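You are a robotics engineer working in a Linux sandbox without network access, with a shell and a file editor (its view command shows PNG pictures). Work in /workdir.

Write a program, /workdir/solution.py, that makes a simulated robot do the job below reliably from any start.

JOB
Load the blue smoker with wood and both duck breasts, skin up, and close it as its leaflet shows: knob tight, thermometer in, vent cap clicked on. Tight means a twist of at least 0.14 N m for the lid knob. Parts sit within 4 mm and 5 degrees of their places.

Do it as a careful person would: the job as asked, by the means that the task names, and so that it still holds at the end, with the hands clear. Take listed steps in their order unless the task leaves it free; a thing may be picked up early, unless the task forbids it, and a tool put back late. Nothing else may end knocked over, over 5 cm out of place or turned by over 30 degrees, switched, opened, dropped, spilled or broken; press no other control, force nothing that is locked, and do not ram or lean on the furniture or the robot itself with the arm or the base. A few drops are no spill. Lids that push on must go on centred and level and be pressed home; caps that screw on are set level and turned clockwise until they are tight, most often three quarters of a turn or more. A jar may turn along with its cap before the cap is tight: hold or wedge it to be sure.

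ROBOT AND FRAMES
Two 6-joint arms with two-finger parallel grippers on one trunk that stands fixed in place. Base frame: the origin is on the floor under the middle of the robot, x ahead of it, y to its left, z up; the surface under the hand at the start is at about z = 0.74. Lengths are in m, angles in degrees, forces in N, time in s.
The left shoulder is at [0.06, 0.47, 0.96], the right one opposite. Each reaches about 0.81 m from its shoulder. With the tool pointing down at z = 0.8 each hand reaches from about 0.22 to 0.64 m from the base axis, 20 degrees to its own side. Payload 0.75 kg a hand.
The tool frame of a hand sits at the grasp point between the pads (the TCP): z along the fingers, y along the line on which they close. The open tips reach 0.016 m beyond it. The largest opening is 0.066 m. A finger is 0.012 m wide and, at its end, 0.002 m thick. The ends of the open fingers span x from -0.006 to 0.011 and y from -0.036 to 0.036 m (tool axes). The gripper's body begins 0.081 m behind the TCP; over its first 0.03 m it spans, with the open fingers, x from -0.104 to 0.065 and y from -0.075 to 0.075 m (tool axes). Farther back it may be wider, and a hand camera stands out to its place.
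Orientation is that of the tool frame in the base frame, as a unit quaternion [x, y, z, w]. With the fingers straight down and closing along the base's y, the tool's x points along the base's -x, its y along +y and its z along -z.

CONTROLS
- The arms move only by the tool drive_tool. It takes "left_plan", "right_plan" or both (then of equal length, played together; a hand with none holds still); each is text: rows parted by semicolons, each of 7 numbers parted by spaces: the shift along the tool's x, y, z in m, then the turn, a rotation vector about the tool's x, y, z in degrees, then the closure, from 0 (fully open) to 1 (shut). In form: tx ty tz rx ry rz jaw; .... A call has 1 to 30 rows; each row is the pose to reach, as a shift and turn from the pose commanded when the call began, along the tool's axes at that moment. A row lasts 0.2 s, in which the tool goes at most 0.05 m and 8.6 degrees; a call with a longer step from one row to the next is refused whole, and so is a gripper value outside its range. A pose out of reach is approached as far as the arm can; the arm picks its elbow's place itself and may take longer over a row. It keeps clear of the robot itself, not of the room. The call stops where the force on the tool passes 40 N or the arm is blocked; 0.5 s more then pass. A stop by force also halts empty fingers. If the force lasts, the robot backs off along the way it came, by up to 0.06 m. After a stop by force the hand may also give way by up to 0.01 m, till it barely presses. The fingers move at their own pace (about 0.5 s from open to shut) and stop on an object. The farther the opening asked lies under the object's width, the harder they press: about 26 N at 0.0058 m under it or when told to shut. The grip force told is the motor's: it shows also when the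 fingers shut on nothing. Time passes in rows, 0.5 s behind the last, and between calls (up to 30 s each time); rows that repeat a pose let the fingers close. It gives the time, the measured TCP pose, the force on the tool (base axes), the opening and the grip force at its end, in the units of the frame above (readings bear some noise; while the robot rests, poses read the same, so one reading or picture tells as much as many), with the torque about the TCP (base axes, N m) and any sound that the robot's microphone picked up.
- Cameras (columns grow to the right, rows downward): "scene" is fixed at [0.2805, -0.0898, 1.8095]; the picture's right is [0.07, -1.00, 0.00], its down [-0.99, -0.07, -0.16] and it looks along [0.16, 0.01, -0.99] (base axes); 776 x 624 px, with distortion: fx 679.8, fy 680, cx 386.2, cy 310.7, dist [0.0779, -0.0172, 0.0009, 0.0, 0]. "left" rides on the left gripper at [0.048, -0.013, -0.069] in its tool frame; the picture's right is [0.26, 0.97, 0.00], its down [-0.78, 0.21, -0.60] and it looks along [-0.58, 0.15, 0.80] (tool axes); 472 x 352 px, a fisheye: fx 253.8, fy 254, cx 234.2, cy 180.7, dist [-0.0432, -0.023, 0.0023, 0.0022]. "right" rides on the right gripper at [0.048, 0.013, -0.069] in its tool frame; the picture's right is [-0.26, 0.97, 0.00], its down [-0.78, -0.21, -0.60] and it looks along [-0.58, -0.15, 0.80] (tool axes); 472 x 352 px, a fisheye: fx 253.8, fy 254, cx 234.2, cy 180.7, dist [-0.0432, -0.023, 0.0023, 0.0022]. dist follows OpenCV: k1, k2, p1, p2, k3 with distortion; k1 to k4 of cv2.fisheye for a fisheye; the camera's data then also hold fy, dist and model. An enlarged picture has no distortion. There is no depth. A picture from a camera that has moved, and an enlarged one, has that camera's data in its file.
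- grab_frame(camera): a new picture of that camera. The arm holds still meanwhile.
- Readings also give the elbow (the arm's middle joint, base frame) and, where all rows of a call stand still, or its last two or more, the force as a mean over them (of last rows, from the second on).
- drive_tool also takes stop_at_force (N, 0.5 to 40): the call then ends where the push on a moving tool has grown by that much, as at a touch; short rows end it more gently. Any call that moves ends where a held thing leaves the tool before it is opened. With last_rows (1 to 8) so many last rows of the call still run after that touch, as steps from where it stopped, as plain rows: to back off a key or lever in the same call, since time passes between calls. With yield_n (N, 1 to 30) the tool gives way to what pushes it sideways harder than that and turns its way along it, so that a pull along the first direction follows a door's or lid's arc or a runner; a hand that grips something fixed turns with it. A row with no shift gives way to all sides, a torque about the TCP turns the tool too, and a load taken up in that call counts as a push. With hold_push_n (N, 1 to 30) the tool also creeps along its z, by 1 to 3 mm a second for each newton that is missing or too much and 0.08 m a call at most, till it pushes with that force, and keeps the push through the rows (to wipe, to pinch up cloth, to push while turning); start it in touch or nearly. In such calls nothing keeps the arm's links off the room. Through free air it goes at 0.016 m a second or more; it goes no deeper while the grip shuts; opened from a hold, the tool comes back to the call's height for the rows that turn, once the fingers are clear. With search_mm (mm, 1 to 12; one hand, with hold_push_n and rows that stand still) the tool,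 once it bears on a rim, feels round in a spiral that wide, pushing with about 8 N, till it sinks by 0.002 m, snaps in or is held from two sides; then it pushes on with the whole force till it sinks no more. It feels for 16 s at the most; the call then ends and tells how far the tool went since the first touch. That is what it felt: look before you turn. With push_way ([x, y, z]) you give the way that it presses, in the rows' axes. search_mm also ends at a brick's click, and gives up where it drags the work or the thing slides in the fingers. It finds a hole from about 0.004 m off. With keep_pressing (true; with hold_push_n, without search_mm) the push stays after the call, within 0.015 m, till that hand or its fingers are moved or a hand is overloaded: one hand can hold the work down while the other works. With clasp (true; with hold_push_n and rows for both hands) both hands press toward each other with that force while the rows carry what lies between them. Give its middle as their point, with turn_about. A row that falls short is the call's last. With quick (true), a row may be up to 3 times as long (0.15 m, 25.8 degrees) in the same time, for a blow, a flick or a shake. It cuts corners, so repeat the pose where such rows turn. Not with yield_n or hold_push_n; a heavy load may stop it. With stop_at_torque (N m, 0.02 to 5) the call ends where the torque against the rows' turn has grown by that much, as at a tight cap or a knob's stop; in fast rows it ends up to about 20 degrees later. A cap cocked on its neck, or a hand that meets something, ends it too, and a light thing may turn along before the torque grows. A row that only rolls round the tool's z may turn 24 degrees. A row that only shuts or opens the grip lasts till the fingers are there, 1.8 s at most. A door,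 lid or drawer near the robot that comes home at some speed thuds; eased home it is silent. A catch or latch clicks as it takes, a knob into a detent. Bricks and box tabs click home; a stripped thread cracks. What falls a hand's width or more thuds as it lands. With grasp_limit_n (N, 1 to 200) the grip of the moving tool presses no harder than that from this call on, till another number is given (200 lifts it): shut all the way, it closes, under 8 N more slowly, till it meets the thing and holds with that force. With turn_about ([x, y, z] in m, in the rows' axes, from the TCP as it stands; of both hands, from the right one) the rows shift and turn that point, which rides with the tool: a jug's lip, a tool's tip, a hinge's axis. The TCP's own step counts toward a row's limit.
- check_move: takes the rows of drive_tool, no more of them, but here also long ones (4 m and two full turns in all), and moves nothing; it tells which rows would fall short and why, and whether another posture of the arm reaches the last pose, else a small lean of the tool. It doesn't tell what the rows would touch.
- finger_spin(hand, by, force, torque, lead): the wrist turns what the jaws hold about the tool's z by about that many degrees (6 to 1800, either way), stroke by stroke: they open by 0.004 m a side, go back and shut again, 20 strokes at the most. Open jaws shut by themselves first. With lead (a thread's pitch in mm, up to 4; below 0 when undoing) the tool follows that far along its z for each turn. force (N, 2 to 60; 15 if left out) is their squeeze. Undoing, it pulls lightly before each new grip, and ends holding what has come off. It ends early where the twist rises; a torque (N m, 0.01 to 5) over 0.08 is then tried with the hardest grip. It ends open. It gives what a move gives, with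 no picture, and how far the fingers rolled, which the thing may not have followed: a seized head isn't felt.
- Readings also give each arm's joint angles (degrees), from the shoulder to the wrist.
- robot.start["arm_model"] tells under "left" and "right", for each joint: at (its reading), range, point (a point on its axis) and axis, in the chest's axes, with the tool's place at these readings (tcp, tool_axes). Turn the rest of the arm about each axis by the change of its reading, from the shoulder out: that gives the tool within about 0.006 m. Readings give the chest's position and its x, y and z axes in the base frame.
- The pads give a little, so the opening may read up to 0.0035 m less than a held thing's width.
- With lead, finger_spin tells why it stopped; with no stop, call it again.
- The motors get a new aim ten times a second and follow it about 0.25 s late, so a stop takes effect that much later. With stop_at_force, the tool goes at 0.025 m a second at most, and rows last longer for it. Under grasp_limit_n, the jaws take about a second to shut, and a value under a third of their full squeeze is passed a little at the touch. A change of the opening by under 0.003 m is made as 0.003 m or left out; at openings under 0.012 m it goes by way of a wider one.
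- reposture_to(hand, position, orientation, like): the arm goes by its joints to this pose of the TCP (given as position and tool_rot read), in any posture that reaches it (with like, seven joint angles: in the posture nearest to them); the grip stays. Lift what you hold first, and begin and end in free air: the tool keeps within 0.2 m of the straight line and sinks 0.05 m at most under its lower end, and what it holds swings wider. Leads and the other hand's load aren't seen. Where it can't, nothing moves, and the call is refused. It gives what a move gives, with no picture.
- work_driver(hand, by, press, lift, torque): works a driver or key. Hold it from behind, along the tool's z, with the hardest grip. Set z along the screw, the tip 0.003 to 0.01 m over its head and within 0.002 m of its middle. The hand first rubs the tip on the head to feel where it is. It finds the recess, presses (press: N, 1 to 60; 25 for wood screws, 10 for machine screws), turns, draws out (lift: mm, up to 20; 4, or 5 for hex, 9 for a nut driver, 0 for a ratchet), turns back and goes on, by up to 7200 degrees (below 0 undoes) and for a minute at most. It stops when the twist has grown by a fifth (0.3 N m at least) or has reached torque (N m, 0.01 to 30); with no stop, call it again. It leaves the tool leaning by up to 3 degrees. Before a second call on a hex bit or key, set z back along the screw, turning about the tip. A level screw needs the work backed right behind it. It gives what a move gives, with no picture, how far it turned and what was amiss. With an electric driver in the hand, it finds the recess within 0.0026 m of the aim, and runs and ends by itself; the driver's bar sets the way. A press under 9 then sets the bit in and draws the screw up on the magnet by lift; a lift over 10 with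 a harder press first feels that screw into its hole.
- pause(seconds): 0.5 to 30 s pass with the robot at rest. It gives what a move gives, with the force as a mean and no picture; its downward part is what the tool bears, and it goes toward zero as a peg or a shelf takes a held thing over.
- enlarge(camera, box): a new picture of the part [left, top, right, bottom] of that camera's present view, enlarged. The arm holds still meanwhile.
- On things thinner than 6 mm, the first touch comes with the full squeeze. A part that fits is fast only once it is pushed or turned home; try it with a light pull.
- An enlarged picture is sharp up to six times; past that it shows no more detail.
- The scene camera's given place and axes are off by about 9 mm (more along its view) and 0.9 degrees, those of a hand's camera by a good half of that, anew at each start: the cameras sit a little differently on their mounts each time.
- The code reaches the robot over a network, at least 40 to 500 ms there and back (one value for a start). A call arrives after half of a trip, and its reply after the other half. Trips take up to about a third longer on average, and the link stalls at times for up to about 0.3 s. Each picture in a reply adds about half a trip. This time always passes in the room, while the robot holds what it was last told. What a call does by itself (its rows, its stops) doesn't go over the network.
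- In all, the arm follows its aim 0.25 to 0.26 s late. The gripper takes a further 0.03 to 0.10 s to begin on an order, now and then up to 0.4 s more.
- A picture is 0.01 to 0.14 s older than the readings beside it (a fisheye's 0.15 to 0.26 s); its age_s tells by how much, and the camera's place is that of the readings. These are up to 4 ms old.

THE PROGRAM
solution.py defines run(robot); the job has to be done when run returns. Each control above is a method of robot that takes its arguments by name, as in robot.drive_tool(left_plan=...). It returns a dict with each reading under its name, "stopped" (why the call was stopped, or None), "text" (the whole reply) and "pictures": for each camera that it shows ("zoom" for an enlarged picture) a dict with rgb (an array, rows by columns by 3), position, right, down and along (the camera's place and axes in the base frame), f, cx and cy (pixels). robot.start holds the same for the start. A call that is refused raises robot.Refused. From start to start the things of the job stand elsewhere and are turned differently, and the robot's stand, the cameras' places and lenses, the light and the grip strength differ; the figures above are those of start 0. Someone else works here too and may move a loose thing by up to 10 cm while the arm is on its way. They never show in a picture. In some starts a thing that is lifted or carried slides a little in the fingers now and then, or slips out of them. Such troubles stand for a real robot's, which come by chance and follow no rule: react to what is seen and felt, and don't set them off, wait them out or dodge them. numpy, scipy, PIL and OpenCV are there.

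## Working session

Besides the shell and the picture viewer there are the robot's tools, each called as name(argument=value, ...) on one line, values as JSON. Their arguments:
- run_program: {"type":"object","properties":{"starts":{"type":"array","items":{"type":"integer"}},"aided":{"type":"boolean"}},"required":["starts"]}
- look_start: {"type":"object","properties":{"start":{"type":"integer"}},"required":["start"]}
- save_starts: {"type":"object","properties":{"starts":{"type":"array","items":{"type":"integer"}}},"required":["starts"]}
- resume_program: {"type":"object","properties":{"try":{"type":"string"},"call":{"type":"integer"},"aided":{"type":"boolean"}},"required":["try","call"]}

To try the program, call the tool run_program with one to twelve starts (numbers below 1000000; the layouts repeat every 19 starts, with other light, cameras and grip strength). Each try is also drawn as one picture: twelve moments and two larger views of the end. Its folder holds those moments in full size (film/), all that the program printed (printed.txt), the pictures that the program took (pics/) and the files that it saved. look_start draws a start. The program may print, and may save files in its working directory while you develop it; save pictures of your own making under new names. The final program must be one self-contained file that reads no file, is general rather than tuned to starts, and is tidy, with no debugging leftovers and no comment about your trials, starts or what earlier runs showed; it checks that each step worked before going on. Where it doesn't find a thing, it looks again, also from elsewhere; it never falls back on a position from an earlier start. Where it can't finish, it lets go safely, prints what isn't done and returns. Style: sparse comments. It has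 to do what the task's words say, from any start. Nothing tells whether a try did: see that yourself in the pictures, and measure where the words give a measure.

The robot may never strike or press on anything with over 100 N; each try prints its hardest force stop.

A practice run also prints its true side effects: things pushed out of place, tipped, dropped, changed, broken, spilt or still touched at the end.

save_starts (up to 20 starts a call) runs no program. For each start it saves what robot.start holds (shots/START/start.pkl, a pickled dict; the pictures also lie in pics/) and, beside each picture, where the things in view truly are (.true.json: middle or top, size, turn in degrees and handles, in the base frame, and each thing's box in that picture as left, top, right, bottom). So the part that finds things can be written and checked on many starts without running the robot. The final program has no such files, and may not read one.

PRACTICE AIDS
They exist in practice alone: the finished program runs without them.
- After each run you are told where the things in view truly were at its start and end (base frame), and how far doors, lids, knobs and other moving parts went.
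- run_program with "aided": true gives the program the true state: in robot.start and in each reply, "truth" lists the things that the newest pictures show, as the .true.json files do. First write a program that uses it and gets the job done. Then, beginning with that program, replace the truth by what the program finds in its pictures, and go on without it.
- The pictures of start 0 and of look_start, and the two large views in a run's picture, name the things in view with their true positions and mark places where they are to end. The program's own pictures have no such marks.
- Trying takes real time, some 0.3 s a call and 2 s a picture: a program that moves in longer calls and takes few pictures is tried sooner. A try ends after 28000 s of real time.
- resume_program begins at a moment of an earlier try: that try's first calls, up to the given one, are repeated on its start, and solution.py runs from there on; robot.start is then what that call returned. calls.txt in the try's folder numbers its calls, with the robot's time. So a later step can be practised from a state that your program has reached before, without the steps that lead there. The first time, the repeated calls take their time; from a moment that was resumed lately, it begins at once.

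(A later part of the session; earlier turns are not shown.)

```bash
cd /workdir/src; cat d_belief.py e_arm.py
```

```text
# ---------------------------------------------------------------- arm geometry

UPPER, BEND, FORE, HAND = 305.85, 11.227, 300.0, 199.7


def chain(side, q):
    """The tool's pose, and a point on and the direction of each joint's axis."""
    waist = rz(q[0])
    forearm = waist @ ry(q[1] + q[2])
    rolled = forearm @ rz(q[3])
    tool = rolled @ ry(q[4]) @ rz(q[5])
    shoulder = np.array([60, 470 * side, 960.0])
    elbow = shoulder + UPPER * (waist @ ry(q[1] + BEND))[:, 2]
    wrist = elbow + FORE * forearm[:, 2]
    return (pose(wrist + HAND * tool[:, 2], tool), np.array([shoulder, shoulder, elbow, wrist, wrist, wrist]),
            np.array([EZ, waist[:, 1], waist[:, 1], forearm[:, 2], rolled[:, 1], tool[:, 2]]))


def fk(side, q):
    return chain(side, q)[0]


def jacobian(side, q):
    T, points, axes = chain(side, q)
    return np.r_[np.radians(np.cross(axes, T[:3, 3] - points).T), axes.T]


def ik(side, T):
    w = T[:3, 3] - HAND * T[:3, 2] - [60, 470 * side, 960]
    cosine = (w @ w - UPPER ** 2 - FORE ** 2) / (2 * UPPER * FORE)
    if abs(cosine) >= 1:
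        return None
    bend = np.arccos(cosine)
    upper = np.arctan2(np.hypot(w[0], w[1]), w[2]) - np.arctan2(FORE * np.sin(bend), UPPER + FORE * cosine)
    waist, upper, bend = np.degrees([np.arctan2(w[1], w[0]), upper, bend])
    M = (rz(waist) @ ry(upper + bend)).T @ T[:3, :3]
    wrist = [np.arctan2(M[1, 2], M[0, 2]), np.arccos(np.clip(M[2, 2], -1, 1)), np.arctan2(M[2, 1], -M[2, 0])]
    return np.r_[waist, upper - BEND, bend + BEND, np.degrees(wrist)]


def joint_loads(side, q):
    """How much of the arm's weight each joint bears, about 1 at full stretch."""
    outward = fk(side, q)[:3, 2] @ rz(q[0])[:, 0]
    upper, fore = np.sin(np.radians([q[1] + BEND, q[1] + q[2]]))
    return np.array([0, 0.6 * upper + 0.4 * fore + 0.1 * outward, fore + 0.25 * outward, 0, outward, 0])


# ---------------------------------------------------------------- estimation

class Belief:
    """An extended Kalman filter over named vectors and poses."""

    def __init__(self):
        self.value, self.slots, self.cov = {}, {}, np.zeros((0, 0))

    def __getitem__(self, name):
        return self.value[name]

    def save(self):
        return dict(self.value), self.cov.copy()

    def restore(self, saved):
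        self.value, self.cov = dict(saved[0]), saved[1].copy()

    def moved(self, name, step):
        value = self.value[name]
        return nudge(value, step) if value.ndim == 2 else value + step

    def put(self, name, value, sd):
        """Sets a block afresh, independent of all others."""
        if name not in self.slots:
            self.slots[name] = np.arange(len(sd)) + len(self.cov)
            self.cov = np.pad(self.cov, (0, len(sd)))
        slot = self.slots[name]
        self.value[name] = value
        self.cov[slot], self.cov[:, slot] = 0, 0
        self.cov[slot, slot] = np.square(sd)

    def blur(self, name, sd):
        self.cov[self.slots[name], self.slots[name]] += np.square(sd)

    def fade(self, name, keep, sd):
        slot = self.slots[name]
        self.value[name] = self.value[name] * keep
        self.cov[slot] *= keep
        self.cov[:, slot] *= keep
        self.blur(name, np.sqrt(1 - keep ** 2) * np.array(sd))

    def slope(self, function, names):
        """A pose that depends on the named blocks, and its derivative."""
        T, H = function(), np.zeros((6, len(self.cov)))
        for name in set(names):
            saved = self.value[name]
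            for column, step in zip(self.slots[name], np.eye(len(self.slots[name])) * 1e-3):
                self.value[name] = self.moved(name, step)
                H[:, column] = between(T, function()) * 1e3
                self.value[name] = saved
        return T, H

    def derive(self, name, function, names, sd):
        """Replaces a pose by a function of the present state."""
        T, H = self.slope(function, names)
        slot, cross = self.slots[name], H @ self.cov
        self.cov[slot], self.cov[:, slot] = cross, cross.T
        self.cov[np.ix_(slot, slot)] = cross @ H.T + np.diag(np.square(sd))
        self.value[name] = T

    def absorb(self, H, spread, step, information):
        """Takes in a step that was fitted with spread as its prior."""
        gain = self.cov @ H.T
        change = gain @ np.linalg.solve(spread, step)
        self.cov = self.cov - gain @ np.linalg.solve(information @ spread + np.eye(len(step)), information) @ gain.T
        self.cov = (self.cov + self.cov.T) / 2
        self.value = {name: self.moved(name, change[slot]) for name, slot in self.slots.items()}

    def measure(self, H, miss, sd):
        spread = H @ self.cov @ H.T + np.diag(np.square(sd))
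        self.absorb(H, spread, miss, np.eye(len(miss)) * 1e6)



# ---------------------------------------------------------------- arm control

# Reading minus command of each joint once it has moved up, or down, its range.
LAG = np.array([[-0.14, 0.12], [0.41, 3.35], [-0.1, 0.8], [-0.15, 0.15], [-0.22, 0.34], [-0.33, 0.28]])
GIVE = np.array([0.23, 0.24, 0.24, 0.5, 0.5, 0.5])  # degrees per N m
LEARNING = np.array([0.35, 0.7, 0.5, 0.3, 0.3, 0.3])
LIMITS = np.array([[-165, -95, 24, -165, 8, -172], [165, 69, 172, 165, 123, 172]])
DRIFT = [1, 1, 1, 0.25, 0.25, 0.25]
OPEN = 66


class Stopped(Trouble):
    """A move ended early."""


class Arm:
    """One arm, with its friction and with the errors of its readings as parts of the belief."""

    def __init__(self, robot, belief, name):
        self.robot, self.belief, self.name = robot, belief, name
        self.side = side = 1 if name == "left" else -1
        self.signs = np.array([-side, 1, 1, -side, 1, -side])
        self.blocks = [(name, part) for part in ("zero", "flex", "tool", "drift")]
        belief.put(self.blocks[0], np.zeros(6), [1.2, 1.5, 1.5, 3, 2.5, 2.5])
        belief.put(self.blocks[1], np.zeros(6), [0.8] * 6)
        belief.put(self.blocks[2], np.eye(4), [2, 2, 3, 0.4, 0.4, 0.4])
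        belief.put(self.blocks[3], np.zeros(6), DRIFT)
        self.mount = name, "mount"
        axes = np.c_[[0.256 * side, 0.9667, 0], [-0.7756, 0.2054 * side, -0.5969], [-0.577, 0.1528 * side, 0.8023]]
        belief.put(self.mount, pose([47.8, -12.6 * side, -70], turn(turn_of(axes))), [4, 4, 4, 0.35, 0.35, 0.35])
        self.q, self.held, self.hold, self.jaw = None, None, None, 0.0
        self.parked = self.synced = self.calibrated = self.clicked = False
        self.way, self.extra, self.load = np.zeros(6, int), np.zeros((6, 2)), np.zeros(3)
        self.read(robot.start)
        self.aim = self.q - self.lag(self.q)

    def read(self, reply):
        name = self.name
        T = pose(np.array(reply[name + "_position"]) * 1000, Rotation.from_quat(reply[name + "_tool_rot"]).as_matrix())
        q = np.delete(reply[name + "_joint angles"], 2) * self.signs
        J = jacobian(self.side, q)
        q = q + np.linalg.solve(J.T @ J + 1.3 * np.eye(6), J.T @ between(fk(self.side, q), T))
        if self.q is not None:
            self.belief.fade(self.blocks[3], np.exp(-norm((q - self.q) * [1, 1, 1, 0.6, 0.6, 0.4]) / 40), DRIFT)
        self.q, self.reply, self.width = q, reply, reply[name + "_gripper_width"] * 1000
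        self.clicked |= bool(re.search("heard:.*(snap|click)", reply.get("text", "")))

    def twist(self):
        """The torque that resists a clockwise turn, in N m."""
        return -self.place()[:3, 2] @ self.reply[self.name + "_torque"]

    def place(self, q=None):
        """Where the tool truly is at these readings."""
        zero, flex, tool, drift = (self.belief[block] for block in self.blocks)
        q = self.q if q is None else q
        return nudge(fk(self.side, q + zero + flex * joint_loads(self.side, q)) @ tool, drift)

    def camera(self):
        return self.place() @ self.belief[self.mount]

    def joints_for(self, T):
        zero, flex, tool, drift = (self.belief[block] for block in self.blocks)
        q = ik(self.side, nudge(T, -drift) @ inv(tool))
        if q is not None:
            q = q - zero - flex * joint_loads(self.side, q - zero)
            if ((q > LIMITS[0]) & (q < LIMITS[1])).all():
                return q
        return None

    def over(self, T, z):
        """The pose T at another height, drawn toward the shoulder as far as the reach demands."""
        back = unit(np.r_[[60, 470 * self.side] - T[:2, 3], np.zeros(4)])
        for pull in range(0, 150, 10):
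            U = nudge(at_height(T, z), pull * back)
            q = self.joints_for(U)
            if q is not None and q[2] > 36:
                return U
        return at_height(T, z)

    def lag(self, q, way=None):
        way, scale = self.way if way is None else way, np.ones(6)
        scale[1:3] = np.maximum(0.2, joint_loads(self.side, q)[1:3])
        torque = np.degrees(self.load @ jacobian(self.side, q)[:3]) / 1000
        return LAG[range(6), way] * scale + self.extra[range(6), way] + GIVE * torque

    def path(self, A, B, step=25):
        """Readings along a straight, eased move, turning whichever way the wrist allows."""
        yaw = yaw_of(B[:3, :3] @ A[:3, :3].T)
        rest, shift = turn_of(rz(-yaw) @ B[:3, :3] @ A[:3, :3].T), B[:3, 3] - A[:3, 3]
        for angle in (yaw, yaw - np.copysign(360, yaw)):
            count = int(1.5 * max(norm(shift), 3.5 * abs(angle), 3.5 * norm(rest)) / step) + 2
            t = np.linspace(0, 1, count + 1)
            path = [self.joints_for(pose(A[:3, 3] + s * shift, rz(s * angle) @ turn(s * rest) @ A[:3, :3]))
                    for s in t * t * (3 - 2 * t)]
            if all(q is not None for q in path) and abs(np.diff(path, axis=0)).max() < 25:
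                return path[1:]
        return None

    def play(self, aims, **options):
        """Sends commanded joint angles as rows."""
        for first in range(0, len(aims), 30):
            origin, part = inv(fk(self.side, self.aim)), aims[first:first + 30]
            steps = [origin @ fk(self.side, q) for q in part]
            rows = "; ".join(" ".join(f"{v:.6f}" for v in (*D[:3, 3] / 1000, *turn_of(D), self.jaw)) for D in steps)
            self.read(self.robot.drive_tool(**{self.name + "_plan": rows}, **options))
            self.aim, self.parked = part[-1], False
            trace("play", self.name, len(part), "dev", self.q - self.aim, "F", np.array(self.reply[self.name + "_contact_force"]), "w", round(self.width, 1), options, brief(self.reply))  # DEV
            if self.reply["stopped"] or "out of reach" in self.reply["text"]:
                self.lose_aim()
                raise Stopped(f"the {self.name} arm stopped: {self.reply['stopped'] or 'out of reach'}")

    def lose_aim(self):
        self.aim, self.synced = self.q - [0, 1.8, 0.3, 0, 0, 0], False

    def relax(self):
        """Takes the strain off the arm, so that it stays put when it lets go."""
        self.load, self.extra = np.zeros(3), np.zeros((6, 2))
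        self.play(list(np.linspace(self.aim, self.q - (self.lag(self.q, 0) + self.lag(self.q, 1)) / 2, 4)[1:]))

    def follow(self, path, learn=True, **options):
        """Moves the readings along a path, commanding each joint ahead by its friction."""
        last, aims, asked = self.q, [self.aim], np.zeros(6, bool)
        for k, q in enumerate(path):
            way = self.way
            moves = abs((path[min(2, len(path) - 1)] if k < 2 else q) - last) > 0.04
            self.way = np.where(moves, (path[min(2, len(path) - 1)] if k < 2 else q) < last, way)
            stages = [self.q, q] if k == 0 and (way != self.way).any() else [q]
            last, asked = np.where(moves & (k > 1), q, last), asked | moves
            for stage in stages:
                aim = np.where(asked, stage - self.lag(stage), aims[-1])
                step = between(fk(self.side, aims[-1]), fk(self.side, aim))
                aims += list(np.linspace(aims[-1], aim, int(max(norm(step[:3]) / 45, norm(step[3:]) / 8)) + 2)[1:])
        before = self.q  # DEV
        self.play(aims[1:] + aims[-1:], **options)
        pickle.dump((self.side, before, np.array(path), np.array(aims), self.q, self.way.copy(), asked, learn, self.held and self.held.sort), open("moves.pkl", "ab"))  # DEV
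        if learn and self.synced:
            self.extra[range(6), self.way] += np.clip(self.q - path[-1], -1.5, 1.5) * asked * LEARNING
        elif learn:
            self.aim = self.aim + (self.q - path[-1]) * asked
        trace("  miss", between(self.place(path[-1]), self.place()), "q", self.q - path[-1], "way", self.way)  # DEV

    def go(self, T, step=25, **options):
        path = self.path(self.place(), T, step)
        if path is None:
            raise Trouble(f"the {self.name} arm cannot reach {T[:3, 3].round()}")
        self.follow(path, **options)

    def joints_to_shift(self, point, miss, spared=()):
        """The change of the joints that shifts a point of the tool, sparing the shoulder and elbow, which stick."""
        weight, cost = np.array([1, 1, 0.5, 0.8, 0.8, 0.8]), np.array([0.5, 0.5, 1.0, 0.2, 0.2, 0.2])
        J, cost[list(spared)] = jacobian(self.side, self.q), 1e3
        J[:3] += np.radians(np.cross(J[3:].T, self.place()[:3, :3] @ point).T)
        J = J * weight[:, None]
        for _ in range(3):
            change = np.linalg.solve(J.T @ J + np.diag(cost ** 2), J.T @ (miss * weight))
            cost[abs(change) < [0.04, 0.12, 0.45, 0, 0, 0]] = 1e3
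        return change

    def creep(self, T, point=TIP, stir=0.0, **options):
        """A short move of a point of the tool, which may circle on its way; returns how far it stays off."""
        miss = between(self.place() @ pose(point), T @ pose(point))
        count = 28 if stir else int(norm(miss[:3]) / 3) + 1
        t = np.linspace(0, 1, count + 1)[1:, None]
        path = self.q + t * self.joints_to_shift(point, miss)
        if stir:
            circle = [self.joints_to_shift(point, stir * axis, (1, 2)) for axis in np.eye(6)[:2]]
            path += np.minimum(1, 8 * np.minimum(t, 1 - t)) * np.c_[np.cos(20 * t), np.sin(20 * t)] @ circle
        self.follow(list(path), **options)
        return between(self.place() @ pose(point), T @ pose(point))

    def press(self, force, **options):
        """Pushes straight down for a while."""
        rows = "; ".join([f"0 0 0 0 0 0 {self.jaw}"] * 12)
        self.read(self.robot.drive_tool(**{self.name + "_plan": rows}, hold_push_n=force,
                                        push_way=list(-self.place()[2, :3]), **options))
        trace("press", self.name, force, options, "at", self.place()[:3, 3], "F", np.array(self.reply[self.name + "_contact_force"]), brief(self.reply))  # DEV
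        self.lose_aim()

    def roll(self, angle, step, **options):
        """Turns the last joint alone; tells whether it went all the way."""
        count = int(abs(angle) / step) + 1
        try:
            self.play([self.aim + np.eye(6)[5] * angle * (k + 1) / count for k in range(count)], **options)
        except Stopped:
            return False
        return True

    def settle(self, T, tolerance=0.5, point=TIP):
        miss = between(self.place() @ pose(point), T @ pose(point))
        blocked = 0
        for _ in range(3):
            if norm(miss[:2]) < tolerance and abs(miss[2]) < 1 + tolerance and norm(miss[3:]) < 1.3:
                break
            miss = self.creep(T, point)
            blocked += miss[2] < -4
            pressing = self.reply[self.name + "_contact_force"][2] > 19
            if blocked == 3 or (blocked and pressing):
                raise Stopped(f"the {self.name} hand bears on something")
            if pressing:
                break

    def jump(self, T):
        """Goes through free air by the joints, which also sets the command anew."""
        q = self.joints_for(T)
        if q is None:
            raise Trouble(f"the {self.name} arm cannot reach {T[:3, 3].round()}")
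        self.way, self.extra = (q < self.q) * 1, np.zeros((6, 2))
        aim = q - self.lag(q)
        goal = fk(self.side, aim)
        self.read(self.robot.reposture_to(hand=self.name, position=list(goal[:3, 3] / 1000),
                                          orientation=list(Rotation.from_matrix(goal[:3, :3]).as_quat()),
                                          like=list(np.insert(aim * self.signs, 2, 0))))
        self.aim, self.parked, self.synced = aim, False, True
        trace("jump", self.name, T[:3, 3], "q", q, "miss", self.q - q, brief(self.reply))  # DEV
        if self.reply["stopped"]:
            self.lose_aim()
            raise Stopped(f"the {self.name} arm stopped: {self.reply['stopped']}")

    def open(self, width=OPEN):
        self.jaw = 1 - min(width, OPEN) / OPEN
        self.play([self.aim] * 3, grasp_limit_n=200)

    def shut(self, force):
        self.jaw = 1.0
        self.play([self.aim] * 5, grasp_limit_n=force)
```

```bash
cd /workdir/src; cat f_world.py h_plan.py
```

```text
# ---------------------------------------------------------------- the things and how they are seen

MISTAKES = {"block": [flat(0, 0, 90, 0)], "grid": [flat(0, -12, 0, 0), flat(0, 12, 0, 0)]}


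class Thing:
    """A thing whose pose is kept relative to what bears it: the table, another thing or an arm."""

    def __init__(self, belief, name):
        self.belief, self.name, self.sort = belief, name, name.split()[0]
        self.kind, self.parent, self.found = KINDS[self.sort], None, False
        belief.put(name, flat(400, 0, 0), [100] * 6)
        self.slot, self.origin, self.last, self.sighting = None, None, None, (np.nan, self.place())
        self.tries, self.misses, self.unseen, self.sought = 0, 0, False, False

    @property
    def blocks(self):
        return [self.name] + (self.parent.blocks if self.parent else [])

    def place(self):
        return self.parent.place() @ self.belief[self.name] if self.parent else self.belief[self.name]

    def known(self):
        return self.found and (not isinstance(self.parent, Thing) or self.parent.known())

    def rides(self, other):
        return self is other or self.parent is other or (isinstance(self.parent, Thing) and self.parent.rides(other))

    def wanted(self):
        """The share of edges that confirms it: less if it was missed before and yet had not moved."""
        return max(0.2, self.kind.least - 0.15 - 0.08 * self.misses)

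    def lose(self):
        self.last, self.found = self.place(), False

    def attach(self, parent, relative, sd):
        self.parent, self.found = parent, True
        self.belief.put(self.name, relative, sd)

    def rest(self, parent, z, shift, spin):
        """Takes the thing to stand level at a height in its new parent's frame."""
        T = inv(parent.place()) @ self.place() if parent else self.place()
        self.attach(parent, flat(*T[:2, 3], yaw_of(T), z), [shift, shift, 0.3, 0.2, 0.2, spin])


class World:
    def __init__(self, robot):
        self.robot, self.belief = robot, Belief()
        self.things = {name: Thing(self.belief, name) for name in (
            "lid", "pan", "stand", "thermometer", "cap", "guard", "grid", "board", "duck 1", "duck 2", "knob",
            "block 1", "block 2", "block 3")}
        self.belief.put("scene", np.eye(4), [8, 8, 12, 0.7, 0.7, 0.7])
        self.arms = [Arm(robot, self.belief, name) for name in ("left", "right")]
        self.overview = Shot(robot.start["pictures"]["scene"])
        self.scene_mount = self.overview.T

    def known(self):
        return [thing for thing in self.things.values() if thing.known()]

    def scene_camera(self):
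        error = self.belief["scene"]
        return pose(self.scene_mount[:3, 3] + error[:3, 3], error[:3, :3] @ self.scene_mount[:3, :3])

    def fit(self, shot, camera, blocks, subject, edges_at, size, slack=1.0, wanted=0.4):
        """Fits a subject's edges to a picture and takes the result in if enough of them match."""
        shot.T = start = camera()
        T, H = self.belief.slope(lambda: start @ inv(camera()) @ subject.place(), blocks + subject.blocks)
        ray = np.r_[T[:3, 3] - start[:3, 3], 0, 0, 0] * 0.3 / size
        spread = H @ self.belief.cov @ H.T + slack ** 2 * (np.diag([0.25] * 3 + [20 / size] * 3) ** 2 + np.outer(ray, ray))
        rounds = 4 if np.trace(spread[:3, :3]) > 30 or np.trace(spread[3:, 3:]) > 12 else 2
        step, information, share, count = fit_edges(shot, edges_at, T, spread, rounds)
        good = share > wanted and count > (12 if share > 0.5 else 16)
        trace("  fit", subject.name, "ok" if good else "BAD", round(share, 2), count, step, "sd", np.sqrt(np.diag(spread))) if count or subject.name == self.focus else 0  # DEV
        if good:
            self.belief.absorb(H, spread, step, information)
            shot.T = camera()
        return share if good or (wanted > 1 and count > 12) else 0

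    def around(self, thing, shot):
        """What may hide a thing in a picture; a hand's own load is masked instead."""
        near = [other for other in self.known()
                if other is not thing and norm((other.place() - thing.place())[:3, 3]) < 330
                and not (shot.fisheye and isinstance(other.parent, Arm))]
        return [(PLATFORM, pose(6 * EX))] + [(other.kind, other.place()) for other in near]

    def fit_thing(self, shot, camera, blocks, thing, wanted=0.4):
        eye, others = camera()[:3, 3], self.around(thing, shot)
        return self.fit(shot, camera, blocks, thing, lambda T: visible_edges(thing.kind, T, eye, others),
                        thing.kind.size[:2].max(), 3 if thing.sort == "duck" else 1, wanted)

    def locate(self, shot, camera, blocks, thing, wanted=0.4, doubts=(0, 4), enough=0.72):
        """Fits a thing as well as can be, trying with more doubt and from the poses it is easily mistaken for."""
        belief, loose = self.belief, isinstance(thing.parent, Arm)
        before = best = belief.save()
        most = 0
        scale = np.array([1, 0.25, 1, 0.3, 1.5, 0.3] if loose else [1, 1, 0, 0, 0, 1])
        for doubt in doubts:
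            for mistake in [np.eye(4)] + MISTAKES.get(thing.sort, []) * (thing.parent is None):
                belief.restore(before)
                belief.value[thing.name] = belief[thing.name] @ mistake
                belief.blur(thing.name, doubt * scale)
                if doubt and not loose and len(blocks) > 1:
                    belief.blur(blocks[3], np.multiply(DRIFT, 2))
                share = self.fit_thing(shot, camera, blocks, thing, wanted)
                margin = 0.02 if not (doubt and most) else 0.15 if loose else 0.08
                if share > most + margin and (share > thing.kind.least + 0.05 or not (doubt and loose)):
                    most, best = share, belief.save()
            if most > (0.5 if loose and not doubt else enough):
                break
        belief.restore(best)
        shot.T = camera()
        if most and thing.sort == "thermometer" and not is_tipped(thing.place()):
            self.read_dial(shot, thing, 20 if shot.fisheye else 180)
        return most

    def read_dial(self, shot, thing, limit):
        """Corrects the thermometer's turn about its stem, by less than a limit, from where its needle points."""
        def redness(points):
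            return -sample(shot.tones, shot.project(apply(thing.place(), points + 52.8 * EZ))).sum(2)

        radii, across = np.linspace(3, 11.5, 12), np.linspace(-1.5, 1.5, 31)
        axes = np.array([rz(NEEDLE + angle).T for angle in range(360)])
        rays = redness(radii[:, None] * axes[:, None, 0])
        angle = gaussian_filter1d(np.percentile(rays - np.median(rays, 0), 30, axis=1), 2, mode="wrap").argmax()
        strip = redness(radii[:, None, None] * axes[angle, 0] + across[:, None] * axes[angle, 1])
        weight = np.maximum(1e-9, 2 * strip - strip.max(1, keepdims=True) - strip.min(1, keepdims=True))
        angle = wrap(angle + np.degrees(np.polyfit(radii, weight @ across / weight.sum(1), 1)[0]))
        trace("  dial", round(angle, 1))  # DEV
        if abs(angle) < limit:
            self.belief.value[thing.name] = self.belief[thing.name] @ pose(R=rz(angle))

    def align(self, shot, camera, blocks, things):
        """Fits several things as one, which finds a camera's pose from far off."""
        anchor, eye, parts = things[0], camera()[:3, 3], []
        for thing in things:
            into = inv(anchor.place()) @ thing.place()
            rows = visible_edges(thing.kind, thing.place(), eye, self.around(thing, shot))
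            parts.append(np.c_[apply(into, rows[:, :3]), rows[:, 3:6] @ into[:3, :3].T, rows[:, 6:9] @ into[:3, :3].T,
                               rows[:, 9:]][::2])
        return self.fit(shot, camera, blocks, anchor, lambda T: np.vstack(parts), 300, 6, 0.3)

    def in_view(self, shot, thing):
        """The share of a thing's edges that a picture can show."""
        T, eye = thing.place(), shot.T[:3, 3]
        points = apply(T, visible_edges(thing.kind, T, eye, self.around(thing, shot))[:, :3])
        seen = sample(shot.free, np.r_[shot.project(points), [[0, 0]]][None], cv2.INTER_NEAREST).sum()
        return seen / max(1, len(visible_edges(thing.kind, T, eye, [])))

    def grab(self, camera):
        return Shot(self.robot.grab_frame(camera=camera)["pictures"][camera])

    def fit_fingers(self, shot, arm, wanted):
        return self.fit(shot, arm.camera, arm.blocks + [arm.mount], arm, lambda T: finger_edges(arm.width), 200, 0.5,
                        wanted)

    def calibrate(self, arm):
        """Finds where a hand's camera sits by the fingers, seen against one background after another."""
        for k, (x, yaw) in enumerate(itertools.product((360, 440, 280), (0, 60, -60))):
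            arm.jump(pose([x, 200 * arm.side, 990], rz(yaw) @ DOWN))
            arm.open()
            self.focus = arm.name  # DEV
            if self.fit_fingers(self.grab(arm.name), arm, 0.92 - 0.03 * k):
                break
        arm.calibrated = True

    def look(self, arm, *things):
        """Looks with a hand's camera at what it holds, at these things and at landmarks; returns the shares matched."""
        shot, blocks, shares = self.grab(arm.name), arm.blocks + [arm.mount], {}
        trace("look", arm.name, "#%d" % mark(shot), "at", arm.place()[:3, 3], "q", arm.q); self.focus = things[0].name if things else None  # DEV
        if not arm.held and arm.width > OPEN - 3:
            self.fit_fingers(shot, arm, 0.6)
        shot.T = arm.camera()
        for finger in finger_solids(arm.width):
            shot.hide(arm.place(), finger, 1.2)
        if arm.held:
            shares[arm.held] = self.locate(shot, arm.camera, blocks, arm.held, 0.3, (0, 2, 5, 11))
            wired = arm.held.sort == "grid"
            for part in arm.held.kind.outlines if wired else arm.held.kind.solids:
                shot.hide(arm.held.place(), part, 1.2 if wired else 2)
        marks = [thing for thing in self.known() if not thing.rides(arm) and self.in_view(shot, thing) > 0.3]
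        marks.sort(key=lambda thing: norm(thing.place()[:3, 3] - shot.T[:3, 3]) / thing.kind.size[:2].max() ** 0.5)
        _, H = self.belief.slope(arm.camera, blocks)
        if marks and np.trace((H @ self.belief.cov @ H.T)[3:, 3:]) > 3:
            self.align(shot, arm.camera, blocks, marks)
        for thing in [thing for thing in marks if thing not in things and thing.sort != "duck"][:3]:
            self.fit_thing(shot, arm.camera, blocks, thing, 0.55)
        doubts = (0,) if arm.held and arm.held.kind.size.max() > 150 else (0, 4)  # a wide load hides too much
        for thing in things:
            shares[thing] = self.locate(shot, arm.camera, blocks, thing, thing.wanted(), doubts,
                                        0.45 if arm.held else 0.72)
        keep(shot)  # DEV
        self.shot = shot
        return shares

    def hide_arms(self, shot):
        for arm in self.arms:
            _, points, _ = chain(arm.side, arm.q)
            for solid in hand_body(round(arm.width)).solids:
                shot.hide(arm.place(), solid, 10)
            for a, b in ((points[1], points[2]), (points[2], points[3])):
                shot.hide(np.eye(4), Solid(np.vstack([end + slab(40, 40, -40, 40).corners for end in (a, b)])), 10)

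    def zoom(self, points, margin):
        """An enlarged scene picture around some points."""
        self.overview.T = self.scene_camera()
        pixels = self.overview.project(points)
        low, high = pixels.min(0) - margin * 0.65, pixels.max(0) + margin * 0.65
        grow = np.maximum(0, 110 - (high - low)) / 2
        low, high = np.clip([low - grow, high + grow], 0, self.overview.size)
        if (high - low).min() < 20:
            return None
        shot = Shot(self.robot.enlarge(camera="scene", box=[int(v) for v in (*low, *high)])["pictures"]["zoom"])
        shot.T = self.scene_camera()
        self.hide_arms(shot)
        trace("zoom", "#%d" % mark(shot)); self.focus = None  # DEV
        return shot

    def look_from_above(self, *things):
        """Fits things on an enlarged scene picture; returns the shares matched."""
        shot = self.zoom(np.vstack([apply(thing.place(), thing.kind.wire) for thing in things]), 25)
        shares = {thing: self.fit_thing(shot, self.scene_camera, ["scene"], thing, 0.5) if shot else 0
                  for thing in things}
        keep(shot)  # DEV
        return shares

    def layout(self, *without):
        """The bodies around, with their poses, but for some things and what they bear."""
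        return [(PLATFORM, np.eye(4))] + [(thing.kind, thing.place()) for thing in self.known()
                                          if not any(thing.rides(other) for other in without)]


def clearance(body, T, layout, far=30):
    return min([far] + [body.gap(T, other, U, far) for other, U in layout])


# ---------------------------------------------------------------- grasps and places

class Hold:
    """The tool's pose on a thing, with the fingertips at a point."""

    def __init__(self, point, R, width, room, cost):
        self.point, self.T, self.cost = point, pose(point - R @ TIP, R), cost
        self.width, self.opening, self.release = width, min(OPEN, width + 2 * room), min(OPEN, width + 7)
        self.least = max(1.2, min(width - 4, 0.8 * width))
        self.note = round(yaw_of(R @ DOWN)), round(tilt_of(R @ DOWN)), room  # DEV


def holds(point, widths, lean, tilts=(0,), rooms=(8, 4.5), cost=0):
    """Holds for each direction of the closing line in widths that lean by up to lean and reach down to a point."""
    return [Hold(point + 4.8 * abs(ry(a)[0, 2]) * EZ, rz(yaw) @ rx(tilt) @ ry(-a) @ DOWN, width, room,
                 cost + (a / 20) ** 2 + (tilt / 4) ** 2 + (room < 7))
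            for yaw, width in widths.items() for a in range(-(lean // 10) * 5, lean + 1, 5)
            for tilt in tilts for room in rooms]


def coaxial(z):
    """Holds from which the last joint alone turns a knob or dial."""
    turns = [rz(yaw) @ DOWN for yaw in range(0, 360, 15)]
    return [Hold(R @ TIP + (16 + z) * EZ, R, 36, room, room < 7) for R in turns for room in (8, 4.5)]


def slanted(z, widths, step=10):
    """Holds through a point of a thing's axis from all sides, for when it has tipped over."""
    turns = [(rz(yaw) @ ry(a) @ DOWN, width) for yaw, width in widths.items() for a in range(-175, 180, step)]
    return [Hold(z * EZ + 3 * R[:, 2], R, width, 7, 0) for R, width in turns]


def behind(side, R):
    """A hold with both fingers just behind a long side of the stand, to push it."""
    hand = apply(pose(22 * EZ - R @ TIP, R), hand_body(40).wire)
    y = 24.5 - (side * hand[hand[:, 2] < 43, 1]).min()
    return Hold(np.array([0, side * y, 22]), R, 40, 0, (tilt_of(R @ DOWN) / 20) ** 2)


def all_round(width, step=15):
    return dict.fromkeys(range(0, 360, step), width)


SIDEWAYS, BLOCK_WIDTHS = (0, -3, 3, -6, 6), {-3: 26.5, 87: 30.3, 177: 26.5, 267: 30.3}
HOLDS = {
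    "block": holds((0, 0, 3.5), BLOCK_WIDTHS, 30) + holds((0, 0, 7.5), BLOCK_WIDTHS, 30, cost=3),
    "duck": holds((0, 0, 4), {0: 50, 180: 50}, 40, SIDEWAYS),
    "guard": holds((0, 0, 28.5), {90: 12, 270: 12}, 45, SIDEWAYS, (10,)),
    "grid": holds((0, 0, 10), {0: 3, 180: 3}, 45, SIDEWAYS, (10,)),
    "lid": holds((0, 0, 42), all_round(6), 35, rooms=(10,)),
    "knob": coaxial(13) + holds((0, 0, 13), all_round(36, 30), 25, cost=4),
    "cap": holds((0, 0, 5), all_round(24), 0) + holds((0, 0, 5), all_round(24, 30), 25, cost=4),
    "thermometer": holds((0, 0, 41), all_round(36), 0) + holds((0, 0, 41), all_round(36, 30), 25, cost=4),
    "stand": holds((0, 0, 18), {0: 44, 180: 44}, 40),
}
SLANTED = {"block": slanted(8.5, BLOCK_WIDTHS), "cap": slanted(8.5, all_round(24, 45)),
           "knob": slanted(19, all_round(36, 45)), "thermometer": slanted(44.5, all_round(36, 45)),
           "duck": slanted(12, {0: 50, 180: 50}, 5)}
KNOB_RIM, DIAL_RIM = coaxial(13), coaxial(41)
CAP_TOP = holds((0, 0, 17), all_round(0), 0, rooms=(17,))
LONG_WALLS = [hold for x in (-66.5, 66.5) for hold in holds((x, 0, 49.5), {90: 3, 270: 3}, 45, SIDEWAYS, (8,))]
SHORT_WALLS = {z: [hold for y in (-101.5, 101.5) for hold in holds((0, y, z), {0: 3, 180: 3}, 30, SIDEWAYS, (7,))]
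               for z in (42, 52)}
BEHIND = [behind(side, rx(side * a) @ ry(b) @ rz(yaw) @ DOWN)
          for side, a, b, yaw in itertools.product((-1, 1), range(-15, 31, 5), range(-20, 21, 5), (90, 270))]
BAR_ENDS = [hold for y in (-43, 43) for hold in holds((0, y, 28.5), {90: 12, 270: 12}, 45, SIDEWAYS, (10,))]


def strain(arm, T):
    """What a tool pose costs for being near the end of the arm's reach."""
    q = ik(arm.side, T) if T[2, 2] < -0.33 else None
    if q is None or q[1] > 69 or q[2] < 41 or q[4] < 14 or q[4] > 115 or abs(q[5]) > 162:
        return np.inf
    return (np.maximum(0, [(q[1] - 64) / 3, (65 - q[2]) / 12, (30 - q[4]) / 10, (abs(q[5]) - 140) / 15]) ** 2).sum()


def crowding(T, width, kind, place, layout):
    """What a tool pose costs for being near the thing it takes and those around."""
    hand = hand_body(round(width))
    if hand.lowest(T) < TABLE + 2 or HOUSING.lowest(T) < TABLE + 8:
        return np.inf
    gap = clearance(hand, T, layout, 8)
    return np.inf if gap < 2 or hand.gap(T, kind, place, 2) < 1 else (8 - gap) ** 2 / 10


def plan_move(arms, sort, start, goals, before, after, limit=40.0):
    """The cheapest (cost, arm, hold, goal) that takes a thing from start to one of the goals, or None."""
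    kind, options, best, picks = KINDS[sort], [], None, {}
    tipped = start is not None and is_tipped(start)

    def effort(arm, T):
        return strain(arm, T) + tipped * ((tilt_of(T @ pose(R=DOWN)) / 30) ** 2 + (20 * T[2, 1]) ** 2)

    for arm, hold in itertools.product(arms, SLANTED.get(sort, []) if tipped else HOLDS[sort]):
        cost = hold.cost + (effort(arm, start @ hold.T) if start is not None else 0)
        if cost < limit:
            options += [(cost + effort(arm, goal @ hold.T), arm, hold, goal) for goal in goals
                        if abs((goal @ hold.T)[2, 1]) < 0.2]
    for cost, arm, hold, goal in sorted(options, key=lambda option: option[0]):
        if cost >= limit:
            break
        if start is not None:
            if hold not in picks:
                picks[hold] = crowding(start @ hold.T, hold.opening, kind, start, before)
            cost += picks[hold]
        if cost < limit:
            cost += crowding(goal @ hold.T, hold.release, kind, goal, after)
        if cost < limit - 0.2 and (start is None or arm.path(raised(start @ hold.T, 70), raised(goal @ hold.T, 70), 60)):
            best, limit = (cost, arm, hold, goal), cost - 0.3
    return best


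def plan_touch(arms, thing, choices, layout):
    """The best (arm, hold) for working on a thing where it is."""
    def cost(option):
        arm, hold = option
        T = thing.place() @ hold.T
        return hold.cost + strain(arm, T) + (8 - clearance(hand_body(round(hold.opening)), T, layout, 8)) ** 2 / 10

    best = min(itertools.product(arms, choices), key=cost)
    if cost(best) == np.inf:
        raise Trouble(f"no hand reaches the {thing.sort}")
    return best


def plan_drag(arms, thing, choices, goal, layout):
    """The (arm, hold, pose) that slides a thing farthest toward a goal with the least strain."""
    start, options, best, limit = thing.place(), [], None, np.inf
    way = between(start, goal)
    for arm, hold in itertools.product(arms, choices):
        worst = 0
        for share in np.linspace(0, 1, 13):
            worst = max(worst, strain(arm, nudge(start, share * way) @ hold.T))
            if worst == np.inf:
                break
            pushing = (start[:3, :3] @ hold.point)[:2] @ way[:2] < 0
            if share * norm(way[:2]) > 15 or share == 1:
                cost = hold.cost / 2 + worst + 3 * worst ** 2 + 2 * pushing + 25 * (1 - share)
                options.append((cost, arm, hold, nudge(start, share * way)))
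    for cost, arm, hold, end in sorted(options, key=lambda option: option[0]):
        for T in (start, end):
            if cost < limit:
                cost += crowding(T @ hold.T, hold.opening, thing.kind, T, layout)
        if cost < limit:
            best, limit = (arm, hold, end), cost
    if not best:
        raise Trouble(f"no hand can slide the {thing.sort}")
    return best
```

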